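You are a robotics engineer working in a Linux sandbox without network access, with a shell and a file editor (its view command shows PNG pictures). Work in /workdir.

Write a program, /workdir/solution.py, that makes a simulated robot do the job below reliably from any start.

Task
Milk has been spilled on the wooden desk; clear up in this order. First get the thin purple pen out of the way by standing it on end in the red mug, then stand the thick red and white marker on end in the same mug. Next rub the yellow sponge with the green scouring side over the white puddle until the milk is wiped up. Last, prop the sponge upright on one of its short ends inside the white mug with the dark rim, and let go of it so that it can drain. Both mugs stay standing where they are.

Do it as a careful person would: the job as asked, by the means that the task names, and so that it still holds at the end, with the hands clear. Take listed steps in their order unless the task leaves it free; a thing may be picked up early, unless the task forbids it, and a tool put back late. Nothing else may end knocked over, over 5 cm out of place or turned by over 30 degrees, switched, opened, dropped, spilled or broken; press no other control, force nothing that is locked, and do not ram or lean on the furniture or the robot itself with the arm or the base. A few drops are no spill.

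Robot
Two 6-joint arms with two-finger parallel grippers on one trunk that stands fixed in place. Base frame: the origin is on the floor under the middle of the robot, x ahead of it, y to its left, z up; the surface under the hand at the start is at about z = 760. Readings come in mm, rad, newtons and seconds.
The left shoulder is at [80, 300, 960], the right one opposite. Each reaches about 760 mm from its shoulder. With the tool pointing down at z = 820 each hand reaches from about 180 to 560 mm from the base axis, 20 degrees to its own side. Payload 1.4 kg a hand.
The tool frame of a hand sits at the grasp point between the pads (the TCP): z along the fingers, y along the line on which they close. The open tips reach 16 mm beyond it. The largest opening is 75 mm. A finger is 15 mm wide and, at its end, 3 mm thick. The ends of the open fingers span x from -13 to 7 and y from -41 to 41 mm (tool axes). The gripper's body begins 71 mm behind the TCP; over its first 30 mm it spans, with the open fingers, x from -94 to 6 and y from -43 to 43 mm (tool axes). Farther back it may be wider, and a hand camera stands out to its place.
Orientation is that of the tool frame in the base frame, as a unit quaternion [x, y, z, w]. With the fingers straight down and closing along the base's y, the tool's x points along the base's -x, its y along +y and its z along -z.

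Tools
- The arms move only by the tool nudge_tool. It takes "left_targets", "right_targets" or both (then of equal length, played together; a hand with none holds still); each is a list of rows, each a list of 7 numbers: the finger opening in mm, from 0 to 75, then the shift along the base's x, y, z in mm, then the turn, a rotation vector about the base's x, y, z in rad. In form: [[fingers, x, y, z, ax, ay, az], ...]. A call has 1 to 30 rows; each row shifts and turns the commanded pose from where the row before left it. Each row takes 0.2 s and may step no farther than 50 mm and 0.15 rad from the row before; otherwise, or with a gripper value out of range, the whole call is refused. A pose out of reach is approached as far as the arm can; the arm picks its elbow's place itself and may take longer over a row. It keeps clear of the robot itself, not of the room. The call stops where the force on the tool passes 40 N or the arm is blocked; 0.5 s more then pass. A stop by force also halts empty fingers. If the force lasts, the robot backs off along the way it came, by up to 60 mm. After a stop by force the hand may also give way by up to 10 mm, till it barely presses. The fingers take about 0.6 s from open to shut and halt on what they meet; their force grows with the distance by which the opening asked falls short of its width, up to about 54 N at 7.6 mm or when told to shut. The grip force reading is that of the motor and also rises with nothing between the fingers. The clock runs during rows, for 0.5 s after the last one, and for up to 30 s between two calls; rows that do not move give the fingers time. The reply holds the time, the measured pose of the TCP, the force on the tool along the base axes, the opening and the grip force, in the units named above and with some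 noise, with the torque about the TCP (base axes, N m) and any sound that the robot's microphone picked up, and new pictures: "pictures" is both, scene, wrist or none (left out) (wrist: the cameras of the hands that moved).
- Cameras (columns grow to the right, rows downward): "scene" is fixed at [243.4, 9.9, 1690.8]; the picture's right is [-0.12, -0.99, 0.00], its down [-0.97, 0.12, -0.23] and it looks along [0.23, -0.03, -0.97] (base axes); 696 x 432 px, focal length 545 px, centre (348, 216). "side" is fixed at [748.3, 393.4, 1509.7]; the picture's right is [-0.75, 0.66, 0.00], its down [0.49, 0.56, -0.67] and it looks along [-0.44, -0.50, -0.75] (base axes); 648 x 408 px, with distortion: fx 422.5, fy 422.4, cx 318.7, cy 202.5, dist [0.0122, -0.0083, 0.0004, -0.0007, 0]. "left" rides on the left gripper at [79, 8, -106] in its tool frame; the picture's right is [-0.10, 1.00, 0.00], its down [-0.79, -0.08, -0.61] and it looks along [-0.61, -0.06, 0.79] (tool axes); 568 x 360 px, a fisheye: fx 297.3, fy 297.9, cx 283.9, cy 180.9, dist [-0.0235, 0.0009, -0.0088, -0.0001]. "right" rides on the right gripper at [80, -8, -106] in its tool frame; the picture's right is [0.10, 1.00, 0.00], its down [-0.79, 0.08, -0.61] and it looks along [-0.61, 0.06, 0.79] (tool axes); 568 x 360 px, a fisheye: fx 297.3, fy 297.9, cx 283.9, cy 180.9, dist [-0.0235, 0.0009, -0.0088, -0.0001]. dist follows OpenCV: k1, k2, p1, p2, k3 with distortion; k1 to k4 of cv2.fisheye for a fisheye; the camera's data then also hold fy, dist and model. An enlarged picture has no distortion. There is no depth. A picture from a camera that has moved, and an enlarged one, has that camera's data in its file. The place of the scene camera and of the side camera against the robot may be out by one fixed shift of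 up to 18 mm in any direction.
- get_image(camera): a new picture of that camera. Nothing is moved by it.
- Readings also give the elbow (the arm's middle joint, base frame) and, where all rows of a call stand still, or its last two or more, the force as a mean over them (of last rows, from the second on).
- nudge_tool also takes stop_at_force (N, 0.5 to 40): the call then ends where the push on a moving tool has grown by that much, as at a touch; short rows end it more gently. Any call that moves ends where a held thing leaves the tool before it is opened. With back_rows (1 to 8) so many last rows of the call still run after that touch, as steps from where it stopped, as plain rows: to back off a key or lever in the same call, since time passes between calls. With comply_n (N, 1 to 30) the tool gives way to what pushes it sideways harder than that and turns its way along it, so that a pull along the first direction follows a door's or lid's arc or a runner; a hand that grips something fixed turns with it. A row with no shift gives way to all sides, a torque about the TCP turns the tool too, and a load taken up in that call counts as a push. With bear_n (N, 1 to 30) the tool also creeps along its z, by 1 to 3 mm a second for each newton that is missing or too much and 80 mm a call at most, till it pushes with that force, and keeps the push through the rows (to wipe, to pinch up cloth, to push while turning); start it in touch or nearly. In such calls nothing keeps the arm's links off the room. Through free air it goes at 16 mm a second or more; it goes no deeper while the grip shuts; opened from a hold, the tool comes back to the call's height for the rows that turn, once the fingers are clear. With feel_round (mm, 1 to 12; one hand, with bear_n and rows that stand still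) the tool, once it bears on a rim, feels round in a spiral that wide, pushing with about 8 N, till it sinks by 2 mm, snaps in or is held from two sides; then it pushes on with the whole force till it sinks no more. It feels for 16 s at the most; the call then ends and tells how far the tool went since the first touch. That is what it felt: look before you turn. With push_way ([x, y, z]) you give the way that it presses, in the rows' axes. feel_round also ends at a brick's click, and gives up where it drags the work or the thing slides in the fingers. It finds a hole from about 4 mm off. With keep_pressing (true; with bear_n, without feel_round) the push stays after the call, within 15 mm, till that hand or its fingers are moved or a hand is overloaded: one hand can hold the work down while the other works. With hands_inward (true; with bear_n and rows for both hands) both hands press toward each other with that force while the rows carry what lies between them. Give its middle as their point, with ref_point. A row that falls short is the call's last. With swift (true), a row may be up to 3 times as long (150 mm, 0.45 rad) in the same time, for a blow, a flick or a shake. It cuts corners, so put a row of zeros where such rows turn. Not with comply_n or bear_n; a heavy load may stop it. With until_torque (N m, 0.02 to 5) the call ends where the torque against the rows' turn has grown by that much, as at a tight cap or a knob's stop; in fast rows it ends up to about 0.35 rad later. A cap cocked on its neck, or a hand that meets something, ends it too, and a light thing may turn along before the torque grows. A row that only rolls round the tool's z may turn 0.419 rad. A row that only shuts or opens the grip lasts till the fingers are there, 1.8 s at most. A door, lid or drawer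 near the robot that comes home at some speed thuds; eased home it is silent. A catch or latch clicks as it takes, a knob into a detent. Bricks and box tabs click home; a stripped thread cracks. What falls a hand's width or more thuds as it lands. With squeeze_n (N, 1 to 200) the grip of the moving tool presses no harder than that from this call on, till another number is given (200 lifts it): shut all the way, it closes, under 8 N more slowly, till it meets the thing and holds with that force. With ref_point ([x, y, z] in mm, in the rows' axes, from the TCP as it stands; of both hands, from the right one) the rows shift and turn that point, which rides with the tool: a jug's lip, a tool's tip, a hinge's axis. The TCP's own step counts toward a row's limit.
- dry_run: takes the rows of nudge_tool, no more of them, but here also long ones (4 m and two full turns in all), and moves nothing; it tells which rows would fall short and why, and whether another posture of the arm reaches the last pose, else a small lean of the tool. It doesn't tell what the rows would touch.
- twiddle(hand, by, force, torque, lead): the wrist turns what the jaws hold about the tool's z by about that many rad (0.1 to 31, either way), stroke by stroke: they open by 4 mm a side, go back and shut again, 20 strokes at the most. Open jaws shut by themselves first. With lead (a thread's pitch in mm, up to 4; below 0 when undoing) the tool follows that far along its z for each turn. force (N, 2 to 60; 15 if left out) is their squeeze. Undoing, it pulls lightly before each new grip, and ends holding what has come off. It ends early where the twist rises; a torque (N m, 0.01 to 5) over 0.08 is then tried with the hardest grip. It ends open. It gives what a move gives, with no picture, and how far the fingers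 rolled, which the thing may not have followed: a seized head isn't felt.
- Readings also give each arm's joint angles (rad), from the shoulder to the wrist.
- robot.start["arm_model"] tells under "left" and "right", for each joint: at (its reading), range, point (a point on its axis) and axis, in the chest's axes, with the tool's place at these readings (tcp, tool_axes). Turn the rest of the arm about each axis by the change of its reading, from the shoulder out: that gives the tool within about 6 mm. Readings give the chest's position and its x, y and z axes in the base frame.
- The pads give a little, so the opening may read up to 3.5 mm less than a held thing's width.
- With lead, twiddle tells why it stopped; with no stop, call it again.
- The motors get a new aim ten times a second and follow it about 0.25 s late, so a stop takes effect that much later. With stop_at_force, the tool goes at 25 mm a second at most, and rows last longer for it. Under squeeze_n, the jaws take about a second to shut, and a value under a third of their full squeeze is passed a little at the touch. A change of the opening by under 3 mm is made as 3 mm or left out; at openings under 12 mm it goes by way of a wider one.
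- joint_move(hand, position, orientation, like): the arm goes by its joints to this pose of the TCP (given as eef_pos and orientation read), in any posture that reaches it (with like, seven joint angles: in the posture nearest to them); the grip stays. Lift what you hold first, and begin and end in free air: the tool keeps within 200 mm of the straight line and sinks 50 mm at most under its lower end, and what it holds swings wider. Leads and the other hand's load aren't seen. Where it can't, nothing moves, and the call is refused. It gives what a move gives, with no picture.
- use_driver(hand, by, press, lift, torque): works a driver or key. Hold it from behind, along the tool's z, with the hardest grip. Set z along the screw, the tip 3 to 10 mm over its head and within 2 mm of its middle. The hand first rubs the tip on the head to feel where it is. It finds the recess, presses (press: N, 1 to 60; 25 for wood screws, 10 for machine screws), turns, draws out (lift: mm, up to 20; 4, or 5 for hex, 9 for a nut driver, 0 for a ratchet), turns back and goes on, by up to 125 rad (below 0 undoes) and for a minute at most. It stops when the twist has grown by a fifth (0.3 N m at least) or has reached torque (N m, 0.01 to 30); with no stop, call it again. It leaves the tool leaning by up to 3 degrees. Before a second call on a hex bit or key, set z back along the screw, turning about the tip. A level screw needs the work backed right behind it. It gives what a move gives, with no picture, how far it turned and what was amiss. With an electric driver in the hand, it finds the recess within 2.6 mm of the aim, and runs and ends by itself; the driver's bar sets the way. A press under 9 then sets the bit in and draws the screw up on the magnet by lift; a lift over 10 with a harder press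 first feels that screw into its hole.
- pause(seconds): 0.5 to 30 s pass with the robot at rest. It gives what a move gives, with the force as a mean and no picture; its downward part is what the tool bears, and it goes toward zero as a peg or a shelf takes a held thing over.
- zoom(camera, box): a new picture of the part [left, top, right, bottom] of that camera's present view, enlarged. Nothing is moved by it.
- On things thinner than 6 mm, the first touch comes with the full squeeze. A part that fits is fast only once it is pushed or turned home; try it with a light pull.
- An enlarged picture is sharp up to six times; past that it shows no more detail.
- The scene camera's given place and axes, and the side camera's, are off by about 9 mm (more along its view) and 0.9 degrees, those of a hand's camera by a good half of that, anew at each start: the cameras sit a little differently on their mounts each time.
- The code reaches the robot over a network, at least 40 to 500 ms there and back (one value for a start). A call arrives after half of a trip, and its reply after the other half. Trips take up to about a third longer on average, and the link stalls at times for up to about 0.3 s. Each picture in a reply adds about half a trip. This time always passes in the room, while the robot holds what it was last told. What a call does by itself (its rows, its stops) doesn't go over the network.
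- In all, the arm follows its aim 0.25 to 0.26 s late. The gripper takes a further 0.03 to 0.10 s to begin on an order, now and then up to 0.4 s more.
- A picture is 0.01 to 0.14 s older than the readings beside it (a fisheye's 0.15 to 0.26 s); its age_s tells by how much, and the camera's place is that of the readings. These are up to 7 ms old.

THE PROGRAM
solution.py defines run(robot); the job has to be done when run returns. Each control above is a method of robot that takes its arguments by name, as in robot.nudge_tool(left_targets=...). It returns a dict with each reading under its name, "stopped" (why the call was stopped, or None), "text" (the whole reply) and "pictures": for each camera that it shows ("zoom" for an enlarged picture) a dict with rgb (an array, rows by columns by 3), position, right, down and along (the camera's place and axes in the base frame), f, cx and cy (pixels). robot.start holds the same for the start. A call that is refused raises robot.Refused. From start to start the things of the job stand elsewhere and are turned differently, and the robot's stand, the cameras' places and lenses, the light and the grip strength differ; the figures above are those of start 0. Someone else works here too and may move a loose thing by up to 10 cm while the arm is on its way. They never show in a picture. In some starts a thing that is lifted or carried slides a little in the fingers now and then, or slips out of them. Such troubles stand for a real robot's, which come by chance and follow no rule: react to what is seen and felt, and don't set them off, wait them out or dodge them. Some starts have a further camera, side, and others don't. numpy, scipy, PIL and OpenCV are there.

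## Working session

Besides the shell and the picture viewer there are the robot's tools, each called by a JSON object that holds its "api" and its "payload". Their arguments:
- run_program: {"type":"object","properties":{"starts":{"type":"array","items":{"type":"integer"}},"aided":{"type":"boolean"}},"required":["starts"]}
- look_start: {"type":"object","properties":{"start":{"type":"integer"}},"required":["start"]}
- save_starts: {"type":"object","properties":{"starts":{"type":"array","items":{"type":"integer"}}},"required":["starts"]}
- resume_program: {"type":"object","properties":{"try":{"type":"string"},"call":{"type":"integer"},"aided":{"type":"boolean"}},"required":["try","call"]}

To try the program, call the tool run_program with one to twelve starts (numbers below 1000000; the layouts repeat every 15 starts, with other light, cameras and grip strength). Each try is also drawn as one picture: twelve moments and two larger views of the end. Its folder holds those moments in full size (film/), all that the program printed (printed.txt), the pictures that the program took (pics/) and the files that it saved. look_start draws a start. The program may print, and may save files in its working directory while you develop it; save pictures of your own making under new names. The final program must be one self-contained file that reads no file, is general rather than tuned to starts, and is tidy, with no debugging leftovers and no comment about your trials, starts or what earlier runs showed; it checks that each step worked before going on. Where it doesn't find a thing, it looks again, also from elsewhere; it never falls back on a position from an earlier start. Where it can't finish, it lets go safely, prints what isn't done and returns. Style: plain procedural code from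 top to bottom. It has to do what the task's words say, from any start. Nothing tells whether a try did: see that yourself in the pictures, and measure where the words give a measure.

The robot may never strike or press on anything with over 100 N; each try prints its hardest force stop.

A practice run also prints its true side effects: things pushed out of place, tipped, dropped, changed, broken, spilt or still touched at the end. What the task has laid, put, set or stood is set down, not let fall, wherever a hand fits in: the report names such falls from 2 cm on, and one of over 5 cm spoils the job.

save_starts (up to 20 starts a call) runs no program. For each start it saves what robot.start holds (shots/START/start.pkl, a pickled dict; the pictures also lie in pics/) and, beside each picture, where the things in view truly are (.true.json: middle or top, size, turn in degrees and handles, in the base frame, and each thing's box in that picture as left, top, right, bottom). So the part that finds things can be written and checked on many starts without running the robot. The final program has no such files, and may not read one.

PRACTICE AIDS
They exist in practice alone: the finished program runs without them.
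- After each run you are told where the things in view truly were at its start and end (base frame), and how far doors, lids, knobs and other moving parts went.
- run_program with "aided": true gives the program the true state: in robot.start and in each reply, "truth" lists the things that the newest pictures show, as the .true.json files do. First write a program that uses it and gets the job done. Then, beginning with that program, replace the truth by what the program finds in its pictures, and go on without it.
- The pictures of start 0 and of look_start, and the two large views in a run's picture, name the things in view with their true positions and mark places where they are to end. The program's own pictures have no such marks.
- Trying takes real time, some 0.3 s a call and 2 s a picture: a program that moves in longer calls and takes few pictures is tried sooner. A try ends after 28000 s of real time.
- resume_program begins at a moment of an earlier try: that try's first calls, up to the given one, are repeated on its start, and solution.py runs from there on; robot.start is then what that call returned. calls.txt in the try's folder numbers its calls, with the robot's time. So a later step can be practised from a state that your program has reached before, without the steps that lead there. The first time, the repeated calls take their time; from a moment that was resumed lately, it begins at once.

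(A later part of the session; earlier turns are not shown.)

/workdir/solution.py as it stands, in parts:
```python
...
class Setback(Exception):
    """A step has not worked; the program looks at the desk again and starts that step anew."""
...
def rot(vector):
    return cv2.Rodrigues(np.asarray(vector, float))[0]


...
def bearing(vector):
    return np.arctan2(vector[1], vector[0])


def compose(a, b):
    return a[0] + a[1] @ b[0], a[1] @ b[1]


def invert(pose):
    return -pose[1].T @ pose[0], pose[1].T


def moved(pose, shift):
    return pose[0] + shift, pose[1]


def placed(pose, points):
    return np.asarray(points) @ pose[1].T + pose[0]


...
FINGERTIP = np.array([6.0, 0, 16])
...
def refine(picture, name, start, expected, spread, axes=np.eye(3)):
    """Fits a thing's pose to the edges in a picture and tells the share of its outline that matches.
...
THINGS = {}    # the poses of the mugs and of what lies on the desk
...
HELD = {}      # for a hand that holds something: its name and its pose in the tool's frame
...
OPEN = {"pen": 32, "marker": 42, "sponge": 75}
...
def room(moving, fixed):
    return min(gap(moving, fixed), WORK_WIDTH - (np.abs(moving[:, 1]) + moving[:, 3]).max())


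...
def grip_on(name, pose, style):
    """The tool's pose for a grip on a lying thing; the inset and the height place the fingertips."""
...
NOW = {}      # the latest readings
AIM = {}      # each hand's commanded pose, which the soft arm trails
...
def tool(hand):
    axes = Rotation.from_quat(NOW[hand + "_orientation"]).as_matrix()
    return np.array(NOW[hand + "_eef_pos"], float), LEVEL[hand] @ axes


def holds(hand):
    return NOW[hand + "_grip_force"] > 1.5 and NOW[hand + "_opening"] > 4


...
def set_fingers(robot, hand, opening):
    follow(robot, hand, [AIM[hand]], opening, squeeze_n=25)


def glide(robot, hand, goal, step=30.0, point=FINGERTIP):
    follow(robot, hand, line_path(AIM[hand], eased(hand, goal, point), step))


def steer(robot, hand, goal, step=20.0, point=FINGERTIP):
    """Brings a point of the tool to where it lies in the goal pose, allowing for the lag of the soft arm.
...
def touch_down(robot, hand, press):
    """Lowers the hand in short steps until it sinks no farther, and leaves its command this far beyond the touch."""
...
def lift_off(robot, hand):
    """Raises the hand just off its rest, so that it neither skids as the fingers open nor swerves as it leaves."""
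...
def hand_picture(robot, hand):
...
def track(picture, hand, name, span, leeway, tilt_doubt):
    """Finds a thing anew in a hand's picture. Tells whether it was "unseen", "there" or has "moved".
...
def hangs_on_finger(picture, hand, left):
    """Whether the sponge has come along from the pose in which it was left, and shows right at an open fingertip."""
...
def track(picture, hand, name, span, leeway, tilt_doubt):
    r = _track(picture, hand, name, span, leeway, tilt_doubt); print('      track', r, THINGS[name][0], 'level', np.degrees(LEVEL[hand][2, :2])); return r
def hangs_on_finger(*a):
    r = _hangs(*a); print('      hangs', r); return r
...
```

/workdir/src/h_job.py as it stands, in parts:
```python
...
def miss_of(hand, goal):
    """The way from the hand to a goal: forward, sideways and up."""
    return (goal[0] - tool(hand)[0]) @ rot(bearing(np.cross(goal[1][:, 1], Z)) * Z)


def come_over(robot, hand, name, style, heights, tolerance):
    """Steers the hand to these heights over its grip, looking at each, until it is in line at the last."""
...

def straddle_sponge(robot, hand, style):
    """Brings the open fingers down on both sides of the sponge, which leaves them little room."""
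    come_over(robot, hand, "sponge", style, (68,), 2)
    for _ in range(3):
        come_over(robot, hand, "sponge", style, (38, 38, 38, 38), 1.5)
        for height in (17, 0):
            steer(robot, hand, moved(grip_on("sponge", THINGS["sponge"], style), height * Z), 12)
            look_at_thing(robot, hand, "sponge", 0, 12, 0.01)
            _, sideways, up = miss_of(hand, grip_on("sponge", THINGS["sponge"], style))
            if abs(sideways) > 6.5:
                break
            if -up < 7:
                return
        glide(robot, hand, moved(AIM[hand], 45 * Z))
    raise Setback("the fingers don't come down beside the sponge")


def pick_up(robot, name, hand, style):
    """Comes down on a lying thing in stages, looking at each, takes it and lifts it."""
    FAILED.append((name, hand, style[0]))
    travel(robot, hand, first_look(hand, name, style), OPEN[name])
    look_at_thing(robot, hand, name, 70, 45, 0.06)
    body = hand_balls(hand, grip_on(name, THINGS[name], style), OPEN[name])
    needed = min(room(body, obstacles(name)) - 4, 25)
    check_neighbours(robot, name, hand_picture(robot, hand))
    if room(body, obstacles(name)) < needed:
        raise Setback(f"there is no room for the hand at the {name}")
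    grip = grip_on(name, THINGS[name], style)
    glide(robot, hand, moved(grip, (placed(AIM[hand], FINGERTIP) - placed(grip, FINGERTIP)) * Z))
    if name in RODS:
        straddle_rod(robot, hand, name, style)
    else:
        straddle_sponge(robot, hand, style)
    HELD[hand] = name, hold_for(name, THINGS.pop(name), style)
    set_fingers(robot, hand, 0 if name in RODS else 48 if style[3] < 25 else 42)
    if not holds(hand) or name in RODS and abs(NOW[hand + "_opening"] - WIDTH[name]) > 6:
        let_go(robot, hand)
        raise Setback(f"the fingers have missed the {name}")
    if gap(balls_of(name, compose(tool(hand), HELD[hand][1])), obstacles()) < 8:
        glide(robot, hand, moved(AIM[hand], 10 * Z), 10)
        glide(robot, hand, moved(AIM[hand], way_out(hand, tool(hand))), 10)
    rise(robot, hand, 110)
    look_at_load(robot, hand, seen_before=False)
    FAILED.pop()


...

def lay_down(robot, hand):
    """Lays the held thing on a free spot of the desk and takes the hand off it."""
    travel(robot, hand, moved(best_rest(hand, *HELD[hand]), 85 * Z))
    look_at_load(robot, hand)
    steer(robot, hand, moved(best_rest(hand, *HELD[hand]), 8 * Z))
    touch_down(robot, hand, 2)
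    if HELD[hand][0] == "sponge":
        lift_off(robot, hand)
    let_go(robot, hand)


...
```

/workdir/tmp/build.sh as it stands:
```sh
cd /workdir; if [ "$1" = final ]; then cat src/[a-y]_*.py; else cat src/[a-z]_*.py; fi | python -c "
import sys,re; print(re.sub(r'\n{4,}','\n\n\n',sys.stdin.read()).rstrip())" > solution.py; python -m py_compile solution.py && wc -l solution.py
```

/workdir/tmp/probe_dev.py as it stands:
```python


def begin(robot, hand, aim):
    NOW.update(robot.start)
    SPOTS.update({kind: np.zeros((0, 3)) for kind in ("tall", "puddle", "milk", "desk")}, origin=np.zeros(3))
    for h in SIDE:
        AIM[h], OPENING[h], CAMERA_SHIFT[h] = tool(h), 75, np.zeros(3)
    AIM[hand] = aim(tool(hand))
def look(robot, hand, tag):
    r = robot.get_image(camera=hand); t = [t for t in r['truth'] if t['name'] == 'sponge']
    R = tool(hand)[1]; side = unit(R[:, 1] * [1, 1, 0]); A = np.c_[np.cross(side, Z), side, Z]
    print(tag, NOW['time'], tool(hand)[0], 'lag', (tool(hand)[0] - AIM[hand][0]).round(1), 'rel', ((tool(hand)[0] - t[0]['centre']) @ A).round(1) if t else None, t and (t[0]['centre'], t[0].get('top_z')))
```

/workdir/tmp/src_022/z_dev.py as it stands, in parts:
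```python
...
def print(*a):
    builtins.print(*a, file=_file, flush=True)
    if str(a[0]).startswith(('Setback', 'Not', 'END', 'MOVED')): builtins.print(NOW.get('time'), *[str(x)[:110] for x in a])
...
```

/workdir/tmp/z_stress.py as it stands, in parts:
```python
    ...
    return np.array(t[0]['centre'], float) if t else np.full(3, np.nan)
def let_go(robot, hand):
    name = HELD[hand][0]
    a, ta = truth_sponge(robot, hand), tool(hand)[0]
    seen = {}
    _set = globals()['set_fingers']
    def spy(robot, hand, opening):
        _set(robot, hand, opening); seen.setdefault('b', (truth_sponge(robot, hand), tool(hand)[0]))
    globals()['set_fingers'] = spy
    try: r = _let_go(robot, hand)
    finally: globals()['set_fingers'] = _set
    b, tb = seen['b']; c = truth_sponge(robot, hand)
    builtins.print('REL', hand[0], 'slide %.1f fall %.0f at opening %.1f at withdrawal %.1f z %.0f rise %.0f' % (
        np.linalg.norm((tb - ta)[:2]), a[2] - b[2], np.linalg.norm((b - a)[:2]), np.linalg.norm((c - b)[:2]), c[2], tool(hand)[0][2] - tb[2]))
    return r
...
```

```bash
cd /workdir; cut -c1-250 runs/031_start59/log.txt | sed "s/.*('sponge'/      truth sponge/" | sed -n 14,110p
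```

```text
      [1] locate white mug q=0.66 [ 506.3 -247.   841.7] x [0.99, 0.12, -0.0]
      handle white mug -16
      truth sponge, [540.0, -76.0, 776.0], None), ('enamel mug', [526.0, -262.0, 800.0], 0)]
      [2] locate red mug q=0.88 [531.3  79.7 856.8] x [0.99, -0.11, -0.0]
      handle red mug 0
SURVEY 3.7 lying ['pen', 'marker', 'sponge', 'red mug', 'white mug'] standing [] puddle 4768 [ 414.8 -108.1  760. ]
PLAN sponge wipe 0.31 right [102.6  14.3  -5.7] (40.0, 8) cpu 0.3
8 t=13.4 r _run/pick_up/travel n=16 [ 546.5 -109.4  891.9] lag [ 0.2 -2.6  3.2] [-0.  -0.7 -0.3] F [1.8, 0.0, 1.0] o 74.9 0.1  
      truth sponge, [540.0, -76.0, 776.0], None), ('enamel mug', [526.0, -262.0, 800.0], 0)]
      truth sponge, [540.0, -76.0, 776.0], None), ('enamel mug', [526.0, -262.0, 800.0], 0)]
      [3] locate sponge q=0.93 [540.5 -69.7 775.5] x [-0.23, 0.97, -0.01]
      track there [539.4 -68.4 776. ] level [-0.6  0.6]
      truth sponge, [540.0, -76.0, 776.0], None), ('enamel mug', [526.0, -262.0, 800.0], 0)]
      truth sponge, [540.0, -76.0, 776.0], None), ('enamel mug', [526.0, -262.0, 800.0], 0)]
      [5] locate white mug q=0.29 [ 484.6 -210.3  841.7] x [1.0, 0.01, 0.0]
      [5] locate white mug q=0.85 [ 514.1 -250.8  844.9] x [0.99, -0.13, -0.0]
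12 t=17.0 r _run/pick_up/glide n=3 [540.1 -74.4 893.3] lag [ 1.2 -0.6  4.5] [ 0.5 -0.8  0.2] F [-8.6, -5.0, -2.0] o 74.9 0.1  
      truth sponge, [540.0, -76.0, 776.0], None), ('enamel mug', [526.0, -262.0, 800.0], 0)]
13 t=18.5 r _run/pick_up/straddle_sponge/come_over/steer n=3 [537.2 -75.2 841. ] lag [-0.2 -1.8 -7.9] [-0.4  0.8  0.1] F [8.7, 4.4, -0.3] o 74.9 0.1  
      truth sponge, [540.0, -76.0, 776.0], None), ('enamel mug', [526.0, -262.0, 800.0], 0)]
      truth sponge, [540.0, -76.0, 776.0], None), ('enamel mug', [526.0, -262.0, 800.0], 0)]
      [6] locate sponge q=0.96 [538.5 -68.2 776.3] x [-0.23, 0.97, 0.0]
      track there [538.  -68.6 776.3] level [-0.9  0.3]
15 t=20.5 r _run/pick_up/straddle_sponge/come_over/steer n=2 [537.1 -73.3 825.9] lag [-0.9 -1.2 -5.7] [-0.1  0.5  0.1] F [6.3, 3.3, 0.2] o 74.9 0.2  
      truth sponge, [540.0, -76.0, 776.0], None), ('enamel mug', [526.0, -262.0, 800.0], 0)]
      truth sponge, [540.0, -76.0, 776.0], None), ('enamel mug', [526.0, -262.0, 800.0], 0)]
      [7] locate sponge q=0.97 [538.2 -68.4 775.5] x [-0.23, 0.97, 0.0]
      track there [537.6 -68.8 775.5] level [-1.5 -0.1]
17 t=22.9 r _run/pick_up/straddle_sponge/steer n=4 [537.6 -73.4 803.5] lag [-0.6 -0.4 -4.1] [-0.3  0.5 -0. ] F [5.7, 1.6, -0.1] o 74.9 0.1  
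      truth sponge, [540.0, -76.0, 776.0], None), ('enamel mug', [526.0, -262.0, 800.0], 0)]
      truth sponge, [540.0, -76.0, 776.0], None), ('enamel mug', [526.0, -262.0, 800.0], 0)]
      [8] locate sponge q=0.95 [538.2 -69.2 775. ] x [-0.23, 0.97, 0.01]
      track there [538.2 -69.2 775. ] level [-1.5 -0.1]
19 t=25.0 r _run/pick_up/straddle_sponge/steer n=3 [540.6 -73.3 793.4] lag [2.1 0.8 4.9] [ 0.2 -0.4  0. ] F [2.0, 0.4, 1.2] o 74.9 0.0  
      truth sponge, [540.0, -76.0, 776.0], None), ('enamel mug', [526.0, -262.0, 800.0], 0)]
      truth sponge, [540.0, -76.0, 776.0], None), ('enamel mug', [526.0, -262.0, 800.0], 0)]
      [9] locate sponge q=0.95 [538.6 -70.3 774.8] x [-0.22, 0.98, 0.01]
      track there [538.6 -70.3 774.8] level [-1.5 -0.1]
21 t=27.0 r _run/pick_up/straddle_sponge/glide n=3 [535.3 -75.7 820.5] lag [ -3.2  -1.6 -13. ] [-0.7  1.3  0.2] F [-0.2, 0.8, -2.4] o 74.9 0.0  
      truth sponge, [544.0, -74.0, 786.0], None), ('enamel mug', [526.0, -262.0, 800.0], 0)]
22 t=29.1 r _run/pick_up/straddle_sponge/come_over/steer n=6 [541.1 -74.  832.8] lag [-0.5 -0.1 -1.4] [-0.2  0.2 -0. ] F [-3.3, -1.2, -0.9] o 74.9 0.1  
      truth sponge, [551.0, -71.0, 798.0], None), ('enamel mug', [526.0, -262.0, 800.0], 0)]
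      truth sponge, [551.0, -71.0, 798.0], None), ('enamel mug', [526.0, -262.0, 800.0], 0)]
      [10] locate sponge q=0.91 [549.8 -66.  796.7] x [-0.31, 0.94, 0.13]
      track there [549.8 -66.  796.7] level [-1.5 -0.1]
24 t=32.0 r _run/pick_up/straddle_sponge/come_over/steer n=7 [546.9 -72.1 833. ] lag [ -3.4  -0.9 -12.5] [-0.9  1.3 -0. ] F [8.0, 3.2, -0.6] o 74.9 0.0  
      truth sponge, [555.0, -69.0, 797.0], None), ('enamel mug', [526.0, -262.0, 800.0], 0)]
      truth sponge, [555.0, -69.0, 798.0], None), ('enamel mug', [526.0, -262.0, 800.0], 0)]
      [11] locate sponge q=0.92 [553.7 -64.8 797.5] x [-0.39, 0.91, 0.13]
      track there [553.7 -64.8 797.5] level [-1.5 -0.1]
26 t=34.8 r _run/pick_up/straddle_sponge/come_over/steer n=6 [557.6 -66.9 862.9] lag [0.2 2.5 6.1] [ 0.1 -0.8  0.1] F [-5.0, -2.3, -0.7] o 74.9 0.1  
      truth sponge, [566.0, -63.0, 831.0], None), ('enamel mug', [526.0, -262.0, 800.0], 0)]
      truth sponge, [566.0, -63.0, 831.0], None), ('enamel mug', [526.0, -262.0, 800.0], 0)]
      [12] locate sponge q=0.95 [564.7 -58.7 830.1] x [-0.49, 0.86, 0.14]
      track there [564.7 -58.7 830.1] level [-1.5 -0.1]
28 t=38.0 r _run/pick_up/straddle_sponge/come_over/steer n=7 [563.5 -65.7 874.6] lag [-0.8  1.5  3.4] [-0.1 -0.2  0. ] F [-9.1, -3.6, -1.3] o 74.9 0.1  
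      truth sponge, [570.0, -61.0, 844.0], None), ('enamel mug', [526.0, -262.0, 800.0], 0)]
      truth sponge, [571.0, -61.0, 843.0], None), ('enamel mug', [526.0, -262.0, 800.0], 0)]
      [13] locate sponge q=0.97 [570.7 -56.5 841.6] x [-0.6, 0.79, 0.14]
      track there [570.7 -56.5 841.6] level [-1.5 -0.1]
30 t=41.5 r _run/pick_up/straddle_sponge/steer n=9 [571.2 -62.3 869.7] lag [-0.4  1.6  5.4] [ 0.3 -0.6 -0.1] F [-0.3, 0.0, 1.0] o 74.9 0.0  
      truth sponge, [576.0, -57.0, 842.0], None), ('enamel mug', [526.0, -262.0, 800.0], 0)]
      truth sponge, [576.0, -57.0, 842.0], None), ('enamel mug', [526.0, -262.0, 800.0], 0)]
      [14] locate sponge q=0.54 [576.7 -57.  844.6] x [-0.67, 0.74, 0.06]
      track there [576.7 -57.  844.6] level [-1.5 -0.1]
32 t=43.7 r _run/pick_up/straddle_sponge/steer n=4 [575.3 -65.4 843. ] lag [-1.7 -0.5 -5.1] [-0.5  0.5 -0.4] F [6.6, 3.3, 1.5] o 74.9 0.0  
      truth sponge, [571.0, -86.0, 793.0], None), ('enamel mug', [526.0, -262.0, 800.0], 0)]
      truth sponge, [571.0, -86.0, 793.0], None), ('enamel mug', [526.0, -262.0, 800.0], 0)]
      [15] locate sponge q=0.15 [590.7 -73.  840. ] x [-0.67, 0.74, 0.0]
      track unseen [576.7 -57.  844.6] level [-1.5 -0.1]
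Setback: the sponge is unseen
34 t=45.7 r _run/recover/park/rise/glide n=3 [575.  -64.8 869.3] lag [ -1.5   0.4 -10.5] [-0.8  1.   0.1] F [-2.3, -0.5, -2.7] o 74.9 0.1  
      truth sponge, [571.0, -86.0, 793.0], None), ('enamel mug', [526.0, -262.0, 800.0], 0)]
35 t=51.5 r _run/recover/park/travel n=24 [ 292.1 -348.   959.6] lag [ 2.1  2.  -0.4] [-0.  -0.3  0.2] F [-1.6, 1.6, -0.1] o 74.9 0.1  
      truth sponge, [571.0, -86.0, 793.0], None), ('enamel mug', [526.0, -262.0, 800.0], 0)]
      truth sponge, [571.0, -86.0, 793.0], None), ('enamel mug', [526.0, -262.0, 800.0], 0)]
      [16] locate pen q=0.87 [479.8  17.8 764.4] x [0.99, -0.11, 0.0]
      [16] locate marker q=0.89 [396.2 147.6 769. ] x [0.88, -0.47, 0.0]
      [16] locate sponge q=0.48 [641.7 208.3 775.5] x [1.0, -0.01, -0.0]
      [16] locate red mug q=0.72 [533.   79.6 855.1] x [1.0, 0.02, -0.0]
      [16] locate white mug q=0.81 [ 508.5 -249.2  840.1] x [1.0, 0.0, -0.0]
      truth sponge, [571.0, -86.0, 793.0], None), ('enamel mug', [526.0, -262.0, 800.0], 0)]
      [17] locate white mug q=0.68 [ 506.3 -247.   841.7] x [0.99, 0.11, -0.0]
      handle white mug -16
      [17] standing sponge q=0.00 [ 506.3 -247.   813.7] x [0.0, 0.0, -1.0]
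      truth sponge, [571.0, -86.0, 793.0], None), ('enamel mug', [526.0, -262.0, 800.0], 0)]
      [18] locate red mug q=0.78 [531.3  79.7 856.8] x [0.99, -0.13, -0.0]
      handle red mug 0
      [18] locate sponge on edge q=0.91 [572.1 -76.3 792. ] x [-0.68, 0.74, 0.0]
      [18] locate sponge on end q=0.82 [560.  -65.8 807. ] x [-0.67, 0.74, -0.0]
SURVEY 51.5 lying ['pen', 'marker', 'red mug', 'white mug', 'sponge on edge'] standing [] puddle 4768 [ 414.8 -108.1  760. ]
END
```

View /workdir/runs/031_start59/film.png

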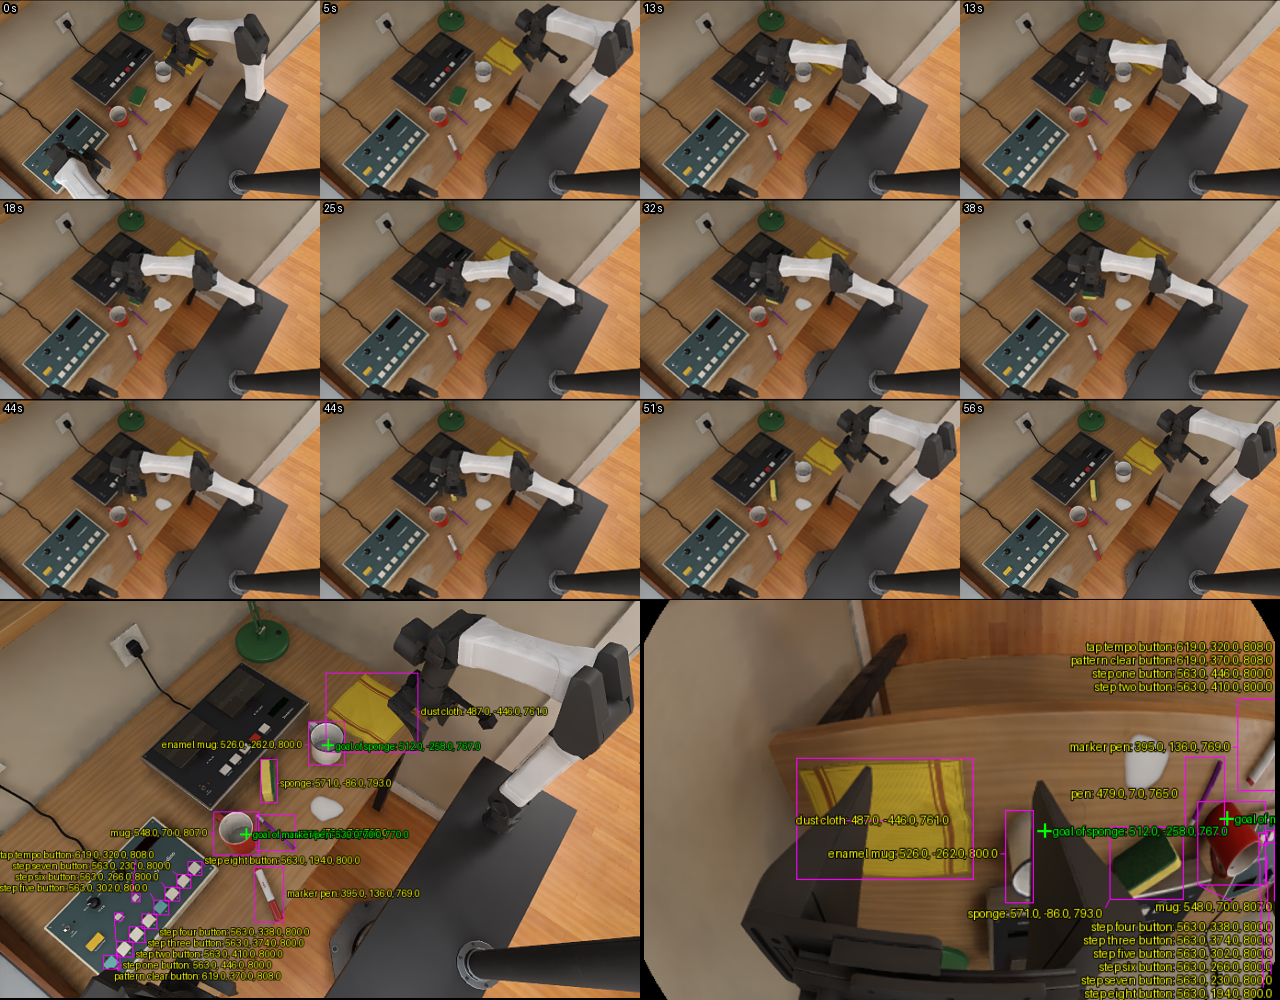

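```bash
cd /workdir; cat > tmp/h7.py <<'E'
import glob,re,ast,numpy as np
n=0
for f in sorted(glob.glob('runs/0[123]*/log.txt')):
    if int(f[5:8])<14: continue
    L=open(f).read().split('\n'); ev=[]
    for i,l in enumerate(L):
        m=re.match(r'(\d+) t=\S+ (\w) (\S+) n=\d+ \[(.*?)\] lag \[(.*?)\].* F (\[.*?\]) o (\S+)',l)
        if m:
            t=dict((a,b) for a,b,c in ast.literal_eval(L[i+1].split('truth')[1].strip())) if 'truth' in L[i+1] else {}
            ev.append((m[3],m[4],m[5],t.get('sponge'),m[1],m[6]))
        elif l.startswith('Setback'): ev.append((l,'','','','',''))
    for k,e in enumerate(ev):
        if e[0].endswith('straddle_sponge/steer') and not ev[k+1][0].endswith('straddle_sponge/steer'):
            n+=1
            if not ev[k+1][0].endswith('set_fingers'):
                print(f)
                for x in ev[k-2:k+3]: print('    ',x[4],x[0][-45:],x[1],'| lag',x[2],'|',x[3],x[5])
print(n)
E
python tmp/h7.py; grep -n -B12 -A3 "Setback" runs/031_start4/log.txt | grep -v truth | cut -c1-230
```

```text
runs/031_start59/log.txt
     15 _run/pick_up/straddle_sponge/come_over/steer 537.1 -73.3 825.9 | lag -0.9 -1.2 -5.7 | [540.0, -76.0, 776.0] [6.3, 3.3, 0.2]
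     17 _run/pick_up/straddle_sponge/steer 537.6 -73.4 803.5 | lag -0.6 -0.4 -4.1 | [540.0, -76.0, 776.0] [5.7, 1.6, -0.1]
     19 _run/pick_up/straddle_sponge/steer 540.6 -73.3 793.4 | lag 2.1 0.8 4.9 | [540.0, -76.0, 776.0] [2.0, 0.4, 1.2]
     21 _run/pick_up/straddle_sponge/glide 535.3 -75.7 820.5 | lag  -3.2  -1.6 -13.  | [544.0, -74.0, 786.0] [-0.2, 0.8, -2.4]
     22 _run/pick_up/straddle_sponge/come_over/steer 541.1 -74.  832.8 | lag -0.5 -0.1 -1.4 | [551.0, -71.0, 798.0] [-3.3, -1.2, -0.9]
runs/031_start59/log.txt
     28 _run/pick_up/straddle_sponge/come_over/steer 563.5 -65.7 874.6 | lag -0.8  1.5  3.4 | [570.0, -61.0, 844.0] [-9.1, -3.6, -1.3]
     30 _run/pick_up/straddle_sponge/steer 571.2 -62.3 869.7 | lag -0.4  1.6  5.4 | [576.0, -57.0, 842.0] [-0.3, 0.0, 1.0]
     32 _run/pick_up/straddle_sponge/steer 575.3 -65.4 843.  | lag -1.7 -0.5 -5.1 | [571.0, -86.0, 793.0] [6.6, 3.3, 1.5]
      Setback: the sponge is unseen  | lag  |  
     34 _run/recover/park/rise/glide 575.  -64.8 869.3 | lag  -1.5   0.4 -10.5 | [571.0, -86.0, 793.0] [-2.3, -0.5, -2.7]
127
300-135 t=190.2 r _run/wipe n=9 [ 463.3 -168.   778.3] lag [17.9 25.7 10.3] [ 5.2 -4.2  1.4] F [0.3, 4.2, 4.6] o 42.8 7.4  
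302-136 t=192.7 r _run/wipe n=9 [ 509.6 -137.9  778.6] lag [14.7 -3.2  9.6] [ 0.5 -3.2 -0.8] F [-3.0, -3.4, 2.8] o 43.0 7.4  
304-137 t=195.5 r _run/wipe n=9 [ 458.6 -182.6  778. ] lag [17.7 16.5  9. ] [ 3.4 -4.3  0.1] F [0.1, 1.9, 2.5] o 42.8 6.9  
306-138 t=198.0 r _run/wipe n=9 [ 508.  -138.   778.1] lag [13.1 -3.3  9.1] [ 0.2 -3.3 -0.9] F [-3.3, -5.6, 3.7] o 43.0 8.2  
308-139 t=200.5 r _run/wipe n=9 [ 459.  -184.7  778.2] lag [18.1 14.4  9.2] [ 3.4 -4.2  0.1] F [-2.3, 1.4, 4.9] o 42.8 7.6  
310-140 t=201.7 r _run/wipe n=9 [ 471.9 -191.   778.3] lag [-23.  -56.3   9.3] [ 2.7 -2.6  1.2] F [1.9, 0.9, 0.3] o 42.8 7.0 stopped in row 4 (right hand): the force on the tool passed its limit at 40 N (the readings are from afte
312:Setback: the right hand was stopped: stopped in row 4 (right hand): the force on the tool passed its limit at 40 N (the readings are from after the stop); the commanded pose is now the measured one
313-141 t=203.6 r _run/recover/glide n=6 [ 470.  -195.5  900.1] lag [-1.9 -4.5 -8.5] [-0.5  0.9 -0.2] F [-0.5, 0.6, -3.0] o 42.8 6.8  
315-142 t=206.2 r _run/recover/lay_down/travel n=8 [ 586.  -178.2  873.8] lag [-4.2 -0.8  4.2] [-0.1 -0.1 -0.2] F [-1.8, -0.6, 0.9] o 42.8 7.3  
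```

```bash
cd /workdir; python - <<'E'
p='src/h_job.py'; s=open(p).read()
a=s.index('def straddle_sponge'); b=s.index('def pick_up')
s=s[:a]+'''def leave_sponge(robot, hand, left):
    """Draws the open fingers off the sponge along their length and gives the picture from there.

    If it has caught on a fingertip it is set down again, and if it still clings it is taken into the grip.
    """
    start = tool(hand)
    for again in range(4):
        if again:
            glide(robot, hand, moved(start, -5 * Z), 12)
            lift_off(robot, hand)
        glide(robot, hand, moved(tool(hand), -70 * start[1][:, 2]), 18)
        picture = hand_picture(robot, hand)
        if not hangs_on_finger(picture, hand, left):
            return picture
    HELD[hand] = "sponge", compose(invert(start), left)
    set_fingers(robot, hand, 42)
    raise Setback("the sponge clings to a finger")


def straddle_sponge(robot, hand, style):
    """Brings the open fingers down on both sides of the sponge, which leaves them little room."""
    come_over(robot, hand, "sponge", style, (68,), 2)
    for _ in range(3):
        come_over(robot, hand, "sponge", style, (38, 38, 38, 38), 1.5)
        steer(robot, hand, moved(grip_on("sponge", THINGS["sponge"], style), 17 * Z), 12)
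        for stage in range(3):
            found = track(hand_picture(robot, hand), hand, "sponge", 0, 12, 0.01)
            grip = grip_on("sponge", THINGS["sponge"], style)
            _, sideways, up = miss_of(hand, grip)
            in_line = found == "there" and abs(sideways) < 6.5
            if in_line and -up < 7:
                return
            if not in_line or stage == 2:
                break
            lag = placed(tool(hand), FINGERTIP) - placed(AIM[hand], FINGERTIP)
            glide(robot, hand, moved(grip, -np.clip(lag, -12, 12)), 12)
        lift_off(robot, hand)
        leave_sponge(robot, hand, THINGS["sponge"])
    raise Setback("the fingers don't come down beside the sponge")


'''+s[b:]
a=s.index('def let_go'); b=s.index('def lay_down')
s=s[:a]+'''def let_go(robot, hand):
    """Opens the fingers, draws them away and gives the picture from there."""
    name, hold = HELD[hand]
    set_fingers(robot, hand, OPEN[name])
    del HELD[hand]
    if name == "sponge":
        return leave_sponge(robot, hand, compose(tool(hand), hold))
    glide(robot, hand, moved(tool(hand), 70 * Z), 18)
    return hand_picture(robot, hand)


'''+s[b:]
open(p,'w').write(s)
E
cat src/[a-z]_*.py tmp/z_stress.py > solution.py; python -m py_compile solution.py
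```

```text
(no output)
```

```bash
cd /workdir; cat > tmp/p_free2.py <<'E'
def run(robot):
    hand = 'right'
    lag, first = CASE
    begin(robot, hand, lambda t: (t[0] - lag, t[1]))
    picture = hand_picture(robot, hand)
    th = [t for t in NOW['truth'] if t['name'] == 'sponge'][0]
    k = np.array(th['corners'], float); a, b = k[0] - k[1] + k[3] - k[2], k[1] - k[2] + k[0] - k[3]
    left = np.array(th['centre'], float), rot(bearing(a if np.linalg.norm(a) > np.linalg.norm(b) else b) * Z)
    left = refine(picture, 'sponge', left, left, [8, 8, 8, .1, .1, .1])[0]
    look(robot, hand, 'open')
    _glide, _hangs, count = glide, hangs_on_finger, [0]
    def spy(robot, hand, goal, *a):
        if not count[0]: goal = moved(AIM[hand], first(AIM[hand]))
        count[0] += 1
        _glide(robot, hand, goal, *a); look(robot, hand, 'glide')
    def hangs(*a):
        r = _hangs(*a); print('   hangs', r); return r
    globals().update(glide=spy, hangs_on_finger=hangs)
    leave_sponge(robot, hand, left)
E
mk(){ (cat src/[a-y]_*.py tmp/probe_dev.py; echo "CASE = $1"; cat tmp/p_free2.py) > solution.py; }; mk "np.array([19.5, 8.2, 19.8]), lambda aim: 10 * Z - 70 * aim[1][:, 2]"
```

```text
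(no output)
```

{"api": "resume_program", "payload": {"try": "018_start46", "call": 161, "aided": true}}

```text
start 46: the program ran to its end; ended at 215 s after 12 calls; force stops 0; side effects: sponge was laid on the spill, not wiped over it; picture: runs/032_start46/film.png
truly, at the start (base frame, mm): pen middle [508.0, -63.0, 765.0], turned 1.0 degrees; mug middle [548.0, 20.0, 807.0], turned 0.0 degrees; marker pen middle [421.0, 157.0, 769.0], turned -86.0 degrees; sponge middle [556.0, -150.0, 776.0]; enamel mug middle [525.0, -308.0, 800.0], turned 70.0 degrees; step four button middle [563.0, 288.0, 800.0], slid to -0.0 (shut 0.0, open 3.0); step three button middle [563.0, 324.0, 800.0], slid to -0.0 (shut 0.0, open 3.0); step five button middle [563.0, 252.0, 800.0], slid to -0.0 (shut 0.0, open 3.0); step two button middle [563.0, 360.0, 800.0], slid to -0.0 (shut 0.0, open 3.0); step six button middle [563.0, 216.0, 800.0], slid to -0.0 (shut 0.0, open 3.0); step one button middle [563.0, 396.0, 800.0], slid to -0.0 (shut 0.0, open 3.0); step seven button middle [563.0, 180.0, 800.0], slid to -0.0 (shut 0.0, open 3.0); pattern clear button middle [619.0, 320.0, 808.0], slid to -0.0 (shut 0.0, open 3.0); tap tempo button middle [619.0, 270.0, 808.0], slid to -0.0 (shut 0.0, open 3.0); step eight button middle [563.0, 144.0, 800.0], slid to -0.0 (shut 0.0, open 3.0); dust cloth middle [487.0, -496.0, 761.0], its own corners [[383.0, -596.0, 761.0], [581.0, -600.0, 762.0], [585.0, -402.0, 762.0], [391.0, -397.0, 762.0]], 100% lying open
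truly, at the end (base frame, mm): pen middle [508.0, 18.0, 830.0], turned 16.0 degrees; mug middle [548.0, 20.0, 807.0], turned 0.0 degrees; marker pen middle [533.0, 0.0, 833.0], turned -127.0 degrees; sponge middle [408.0, -28.0, 776.0]; enamel mug middle [525.0, -308.0, 800.0], turned 70.0 degrees; step eight button middle [563.0, 144.0, 800.0], slid to -0.0 (shut 0.0, open 3.0); step seven button middle [563.0, 180.0, 800.0], slid to -0.0 (shut 0.0, open 3.0); cassette deck switch middle [671.0, -15.0, 833.0], turned to 0.0 degrees (shut 0.0, open 36.0); cassette rewind button middle [665.0, -85.0, 824.0], slid to -0.0 (shut 0.0, open 3.0); step six button middle [563.0, 216.0, 800.0], slid to -0.0 (shut 0.0, open 3.0); cassette play button middle [665.0, -123.0, 824.0], slid to -0.0 (shut 0.0, open 3.0); cassette stop button middle [665.0, -161.0, 824.0], slid to -0.0 (shut 0.0, open 3.0); step five button middle [563.0, 252.0, 800.0], slid to -0.0 (shut 0.0, open 3.0); step two button middle [563.0, 360.0, 800.0], slid to -0.0 (shut 0.0, open 3.0); step three button middle [563.0, 324.0, 800.0], slid to -0.0 (shut 0.0, open 3.0); step one button middle [563.0, 396.0, 800.0], slid to -0.0 (shut 0.0, open 3.0)
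truly, parts that move: step four button slides from 0 (shut) to 3 (open) mm: -0 at the start, -0 to -0 on the way, -0 at the end; step three button slides from 0 (shut) to 3 (open) mm: -0 at the start, -0 to -0 on the way, -0 at the end; step five button slides from 0 (shut) to 3 (open) mm: -0 at the start, -0 to -0 on the way, -0 at the end; step two button slides from 0 (shut) to 3 (open) mm: -0 at the start, -0 to -0 on the way, -0 at the end; step six button slides from 0 (shut) to 3 (open) mm: -0 at the start, -0 to -0 on the way, -0 at the end; step one button slides from 0 (shut) to 3 (open) mm: -0 at the start, -0 to -0 on the way, -0 at the end; step seven button slides from 0 (shut) to 3 (open) mm: -0 at the start, -0 to -0 on the way, -0 at the end; pattern clear button slides from 0 (shut) to 3 (open) mm: -0 at the start, -0 to -0 on the way, -0 at the end
open 206.4 [408.4  -2.2 780.1] lag [19.5  8.2 19.8] rel [25.9 -3.   4.1] ([412.0, -28.0, 776.0], 792.0)
glide 208.7 [382.1 -25.6 830.9] lag [-2.4 -3.3 -8.2] rel [18.9 11.5 40.9] ([398.0, -41.0, 790.0], 819.0)
   hangs True
glide 211.4 [407.3  -2.1 778.8] lag [-1.1  0.1  3.7] rel [25.3 -5.8  2.8] ([408.0, -28.0, 776.0], 792.0)
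glide 212.7 [407.    0.  790.4] lag [-0.3  2.1  3.6] rel [27.4 -6.  14.4] ([408.0, -28.0, 776.0], 792.0)
glide 214.8 [403.2 -11.5 852.4] lag [ 0.6  0.4 -6.8] rel [17.2  0.6 76.4] ([408.0, -28.0, 776.0], 792.0)
   hangs False
```

```bash
cd /workdir; mk(){ (cat src/[a-y]_*.py tmp/probe_dev.py; echo "CASE = $1"; cat tmp/p_free2.py) > solution.py; }; mk "np.array([2.1, .8, 4.9]), lambda aim: 45 * Z"
```

```text
(no output)
```

{"api": "resume_program", "payload": {"try": "031_start59", "call": 20, "aided": true}}

```text
start 59: the program ran to its end; ended at 29 s after 5 calls; force stops 0; side effects: sponge was laid on the spill, not wiped over it; picture: runs/033_start59/film.png
truly, at the start (base frame, mm): pen middle [479.0, 7.0, 765.0], turned -6.0 degrees; mug middle [548.0, 70.0, 807.0], turned 0.0 degrees; marker pen middle [395.0, 136.0, 769.0], turned 153.0 degrees; sponge middle [540.0, -76.0, 776.0]; enamel mug middle [526.0, -262.0, 800.0], turned -15.0 degrees; step five button middle [563.0, 302.0, 800.0], slid to -0.0 (shut 0.0, open 3.0); step six button middle [563.0, 266.0, 800.0], slid to -0.0 (shut 0.0, open 3.0); step four button middle [563.0, 338.0, 800.0], slid to -0.0 (shut 0.0, open 3.0); step seven button middle [563.0, 230.0, 800.0], slid to -0.0 (shut 0.0, open 3.0); step three button middle [563.0, 374.0, 800.0], slid to -0.0 (shut 0.0, open 3.0); dust cloth middle [487.0, -446.0, 761.0], its own corners [[383.0, -546.0, 761.0], [581.0, -550.0, 762.0], [585.0, -352.0, 762.0], [391.0, -347.0, 762.0]], 100% lying open; step eight button middle [563.0, 194.0, 800.0], slid to -0.0 (shut 0.0, open 3.0); step two button middle [563.0, 410.0, 800.0], slid to -0.0 (shut 0.0, open 3.0); tap tempo button middle [619.0, 320.0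, 808.0], slid to -0.0 (shut 0.0, open 3.0); step one button middle [563.0, 446.0, 800.0], slid to -0.0 (shut 0.0, open 3.0); pattern clear button middle [619.0, 370.0, 808.0], slid to -0.0 (shut 0.0, open 3.0)
truly, at the end (base frame, mm): pen middle [479.0, 7.0, 765.0], turned -6.0 degrees; mug middle [548.0, 70.0, 807.0], turned 0.0 degrees; marker pen middle [395.0, 136.0, 769.0], turned 153.0 degrees; sponge middle [540.0, -76.0, 776.0]; enamel mug middle [526.0, -262.0, 800.0], turned -15.0 degrees; cassette play button middle [665.0, -73.0, 824.0], slid to -0.0 (shut 0.0, open 3.0); cassette stop button middle [665.0, -111.0, 824.0], slid to -0.0 (shut 0.0, open 3.0); cassette rewind button middle [665.0, -35.0, 824.0], slid to -0.0 (shut 0.0, open 3.0); cassette record button middle [665.0, -149.0, 824.0], slid to -0.0 (shut 0.0, open 3.0); cassette copy button middle [665.0, -187.0, 824.0], slid to -0.0 (shut 0.0, open 3.0); cassette deck switch middle [671.0, 35.0, 833.0], turned to 0.0 degrees (shut 0.0, open 36.0); cassette deck middle [745.0, -130.0, 793.0], turned -90.0 degrees; left cassette lid middle [787.0, -35.0, 837.0], turned to -0.0 degrees (shut 0.0, open 100.0); step eight button middle [563.0, 194.0, 800.0], slid to -0.0 (shut 0.0, open 3.0); right cassette lid middle [787.0, -225.0, 837.0], turned to -0.0 degrees (shut 0.0, open 100.0); step seven button middle [563.0, 230.0, 800.0], slid to -0.0 (shut 0.0, open 3.0)
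truly, parts that move: step five button slides from 0 (shut) to 3 (open) mm: -0 at the start, -0 to -0 on the way, -0 at the end; step six button slides from 0 (shut) to 3 (open) mm: -0 at the start, -0 to -0 on the way, -0 at the end; step four button slides from 0 (shut) to 3 (open) mm: -0 at the start, -0 to -0 on the way, -0 at the end; step seven button slides from 0 (shut) to 3 (open) mm: -0 at the start, -0 to -0 on the way, -0 at the end; step three button slides from 0 (shut) to 3 (open) mm: -0 at the start, -0 to -0 on the way, -0 at the end; step eight button slides from 0 (shut) to 3 (open) mm: -0 at the start, -0 to -0 on the way, -0 at the end; step two button slides from 0 (shut) to 3 (open) mm: -0 at the start, -0 to -0 on the way, -0 at the end; tap tempo button slides from 0 (shut) to 3 (open) mm: -0 at the start, -0 to -0 on the way, -0 at the end
open 25.3 [540.6 -73.5 793.2] lag [2.1 0.8 4.9] rel [ 2.3 -1.2 17.2] ([540.0, -76.0, 776.0], 792.0)
glide 28.2 [535.6 -75.6 821. ] lag [ -2.9  -1.3 -12.3] rel [ 1.4  4.2 45. ] ([540.0, -76.0, 776.0], 792.0)
   hangs False
```

```bash
cd /workdir; cat > tmp/p_free3.py <<'E'
def run(robot):
    hand = 'right'
    begin(robot, hand, lambda t: (t[0] - [-2, -2, -8], t[1]))
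    look(robot, hand, 'hanging')
    set_fingers(robot, hand, 42); look(robot, hand, 'shut'); print(holds(hand), NOW['right_opening'], NOW['right_grip_force'])
    glide(robot, hand, moved(AIM[hand], 60 * Z)); look(robot, hand, 'up')
    steer(robot, hand, moved(tool(hand), -85 * Z)); look(robot, hand, 'down')
    touch_down(robot, hand, 2); look(robot, hand, 'touch')
    lift_off(robot, hand); look(robot, hand, 'lifted')
    set_fingers(robot, hand, 75); look(robot, hand, 'open')
    glide(robot, hand, moved(tool(hand), -70 * tool(hand)[1][:, 2]), 18); look(robot, hand, 'out')
E
cat src/[a-y]_*.py tmp/probe_dev.py tmp/p_free3.py > solution.py
```

```text
(no output)
```

{"api": "resume_program", "payload": {"try": "023_start219", "call": 157, "aided": true}}

```text
start 219: the program ran to its end; ended at 220 s after 22 calls; force stops 0; side effects: none; picture: runs/034_start219/film.png
truly, at the start (base frame, mm): pen middle [515.0, 43.0, 765.0], turned 3.0 degrees; mug middle [548.0, 120.0, 807.0], turned 0.0 degrees; marker pen middle [438.0, 250.0, 769.0], turned 134.0 degrees; sponge middle [540.0, -60.0, 776.0]; enamel mug middle [542.0, -180.0, 800.0], turned -170.0 degrees; dust cloth middle [487.0, -396.0, 761.0], its own corners [[383.0, -496.0, 761.0], [581.0, -500.0, 762.0], [585.0, -302.0, 762.0], [391.0, -297.0, 762.0]], 100% lying open; step six button middle [563.0, 316.0, 800.0], slid to -0.0 (shut 0.0, open 3.0); step seven button middle [563.0, 280.0, 800.0], slid to -0.0 (shut 0.0, open 3.0); step five button middle [563.0, 352.0, 800.0], slid to -0.0 (shut 0.0, open 3.0); step eight button middle [563.0, 244.0, 800.0], slid to -0.0 (shut 0.0, open 3.0); step four button middle [563.0, 388.0, 800.0], slid to -0.0 (shut 0.0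, open 3.0); step three button middle [563.0, 424.0, 800.0], slid to -0.0 (shut 0.0, open 3.0); tap tempo button middle [619.0, 370.0, 808.0], slid to -0.0 (shut 0.0, open 3.0); step two button middle [563.0, 460.0, 800.0], slid to -0.0 (shut 0.0, open 3.0); pattern clear button middle [619.0, 420.0, 808.0], slid to -0.0 (shut 0.0, open 3.0); drum machine middle [625.0, 370.0, 790.0], turned -90.0 degrees
truly, at the end (base frame, mm): pen middle [509.0, 122.0, 829.0], turned -11.0 degrees; mug middle [548.0, 120.0, 807.0], turned 0.0 degrees; marker pen middle [519.0, 113.0, 830.0], turned -164.0 degrees; sponge middle [411.0, 42.0, 776.0]; enamel mug middle [542.0, -180.0, 800.0], turned -170.0 degrees; step eight button middle [563.0, 244.0, 800.0], slid to -0.0 (shut 0.0, open 3.0); step five button middle [563.0, 352.0, 800.0], slid to -0.0 (shut 0.0, open 3.0); step six button middle [563.0, 316.0, 800.0], slid to -0.0 (shut 0.0, open 3.0); step seven button middle [563.0, 280.0, 800.0], slid to -0.0 (shut 0.0, open 3.0); step four button middle [563.0, 388.0, 800.0], slid to -0.0 (shut 0.0, open 3.0); cassette rewind button middle [665.0, 15.0, 824.0], slid to -0.0 (shut 0.0, open 3.0); cassette deck switch middle [671.0, 85.0, 833.0], turned to 0.0 degrees (shut 0.0, open 36.0); step three button middle [563.0, 424.0, 800.0], slid to -0.0 (shut 0.0, open 3.0); cassette play button middle [665.0, -23.0, 824.0], slid to -0.0 (shut 0.0, open 3.0); step two button middle [563.0, 460.0, 800.0], slid to -0.0 (shut 0.0, open 3.0); cassette stop button middle [665.0, -61.0, 824.0], slid to -0.0 (shut 0.0, open 3.0)
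truly, parts that move: step six button slides from 0 (shut) to 3 (open) mm: -0 at the start, -0 to -0 on the way, -0 at the end; step seven button slides from 0 (shut) to 3 (open) mm: -0 at the start, -0 to -0 on the way, -0 at the end; step five button slides from 0 (shut) to 3 (open) mm: -0 at the start, -0 to -0 on the way, -0 at the end; step eight button slides from 0 (shut) to 3 (open) mm: -0 at the start, -0 to -0 on the way, -0 at the end; step four button slides from 0 (shut) to 3 (open) mm: -0 at the start, -0 to -0 on the way, -0 at the end; step three button slides from 0 (shut) to 3 (open) mm: -0 at the start, -0 to -0 on the way, -0 at the end; tap tempo button slides from 0 (shut) to 3 (open) mm: -0 at the start, -0 to -0 on the way, -0 at the end; step two button slides from 0 (shut) to 3 (open) mm: -0 at the start, -0 to -0 on the way, -0 at the end
hanging 198.7 [379.8  57.3 838.5] lag [-2. -2. -8.] rel [-23.4  13.4  30.5] ([406.0, 51.0, 808.0], 836.0)
shut 201.1 [377.4  55.5 837.9] lag [-4.4 -3.8 -8.6] rel [-31.8  18.2  61.9] ([413.0, 47.0, 776.0], 792.0)
False 43.0 0.1
up 202.7 [377.7  55.4 896.4] lag [ -4.1  -3.9 -10.1] rel [-31.5  18.  120.4] ([413.0, 47.0, 776.0], 792.0)
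down 204.7 [380.   59.1 827.5] lag [-1.9 -0.3  6. ] rel [-28.3  20.8  51.5] ([413.0, 47.0, 776.0], 792.0)
touch 215.7 [382.2  60.1 796.6] lag [ 0.3  0.7 10.5] rel [-26.   21.1  20.6] ([413.0, 47.0, 776.0], 792.0)
lifted 216.9 [381.3  58.4 802.3] lag [-0.9 -1.7 -2.3] rel [-27.4  19.6  26.3] ([413.0, 47.0, 776.0], 792.0)
open 218.2 [380.7  59.9 803.5] lag [-1.5 -0.2 -1.1] rel [-26.5  28.4  23.5] ([414.0, 40.0, 780.0], 801.0)
out 220.0 [345.2  54.6 860. ] lag [-1.7 -0.5 -4.6] rel [-59.6  30.7  84. ] ([411.0, 42.0, 776.0], 792.0)
```

```bash
cd /workdir; sed -i 's/and if it still clings it is taken into the grip\./and if it still clings the fingers close on it./' src/h_job.py; bash tmp/build.sh final; awk 'length>120' solution.py | head; python -m pyflakes solution.py 2>/dev/null | head; cp solution.py tmp/final_035.py; cp -r src tmp/src_035; diff tmp/final_022.py solution.py | grep -c '^[<>]'
```

```text
1557 solution.py
93
```

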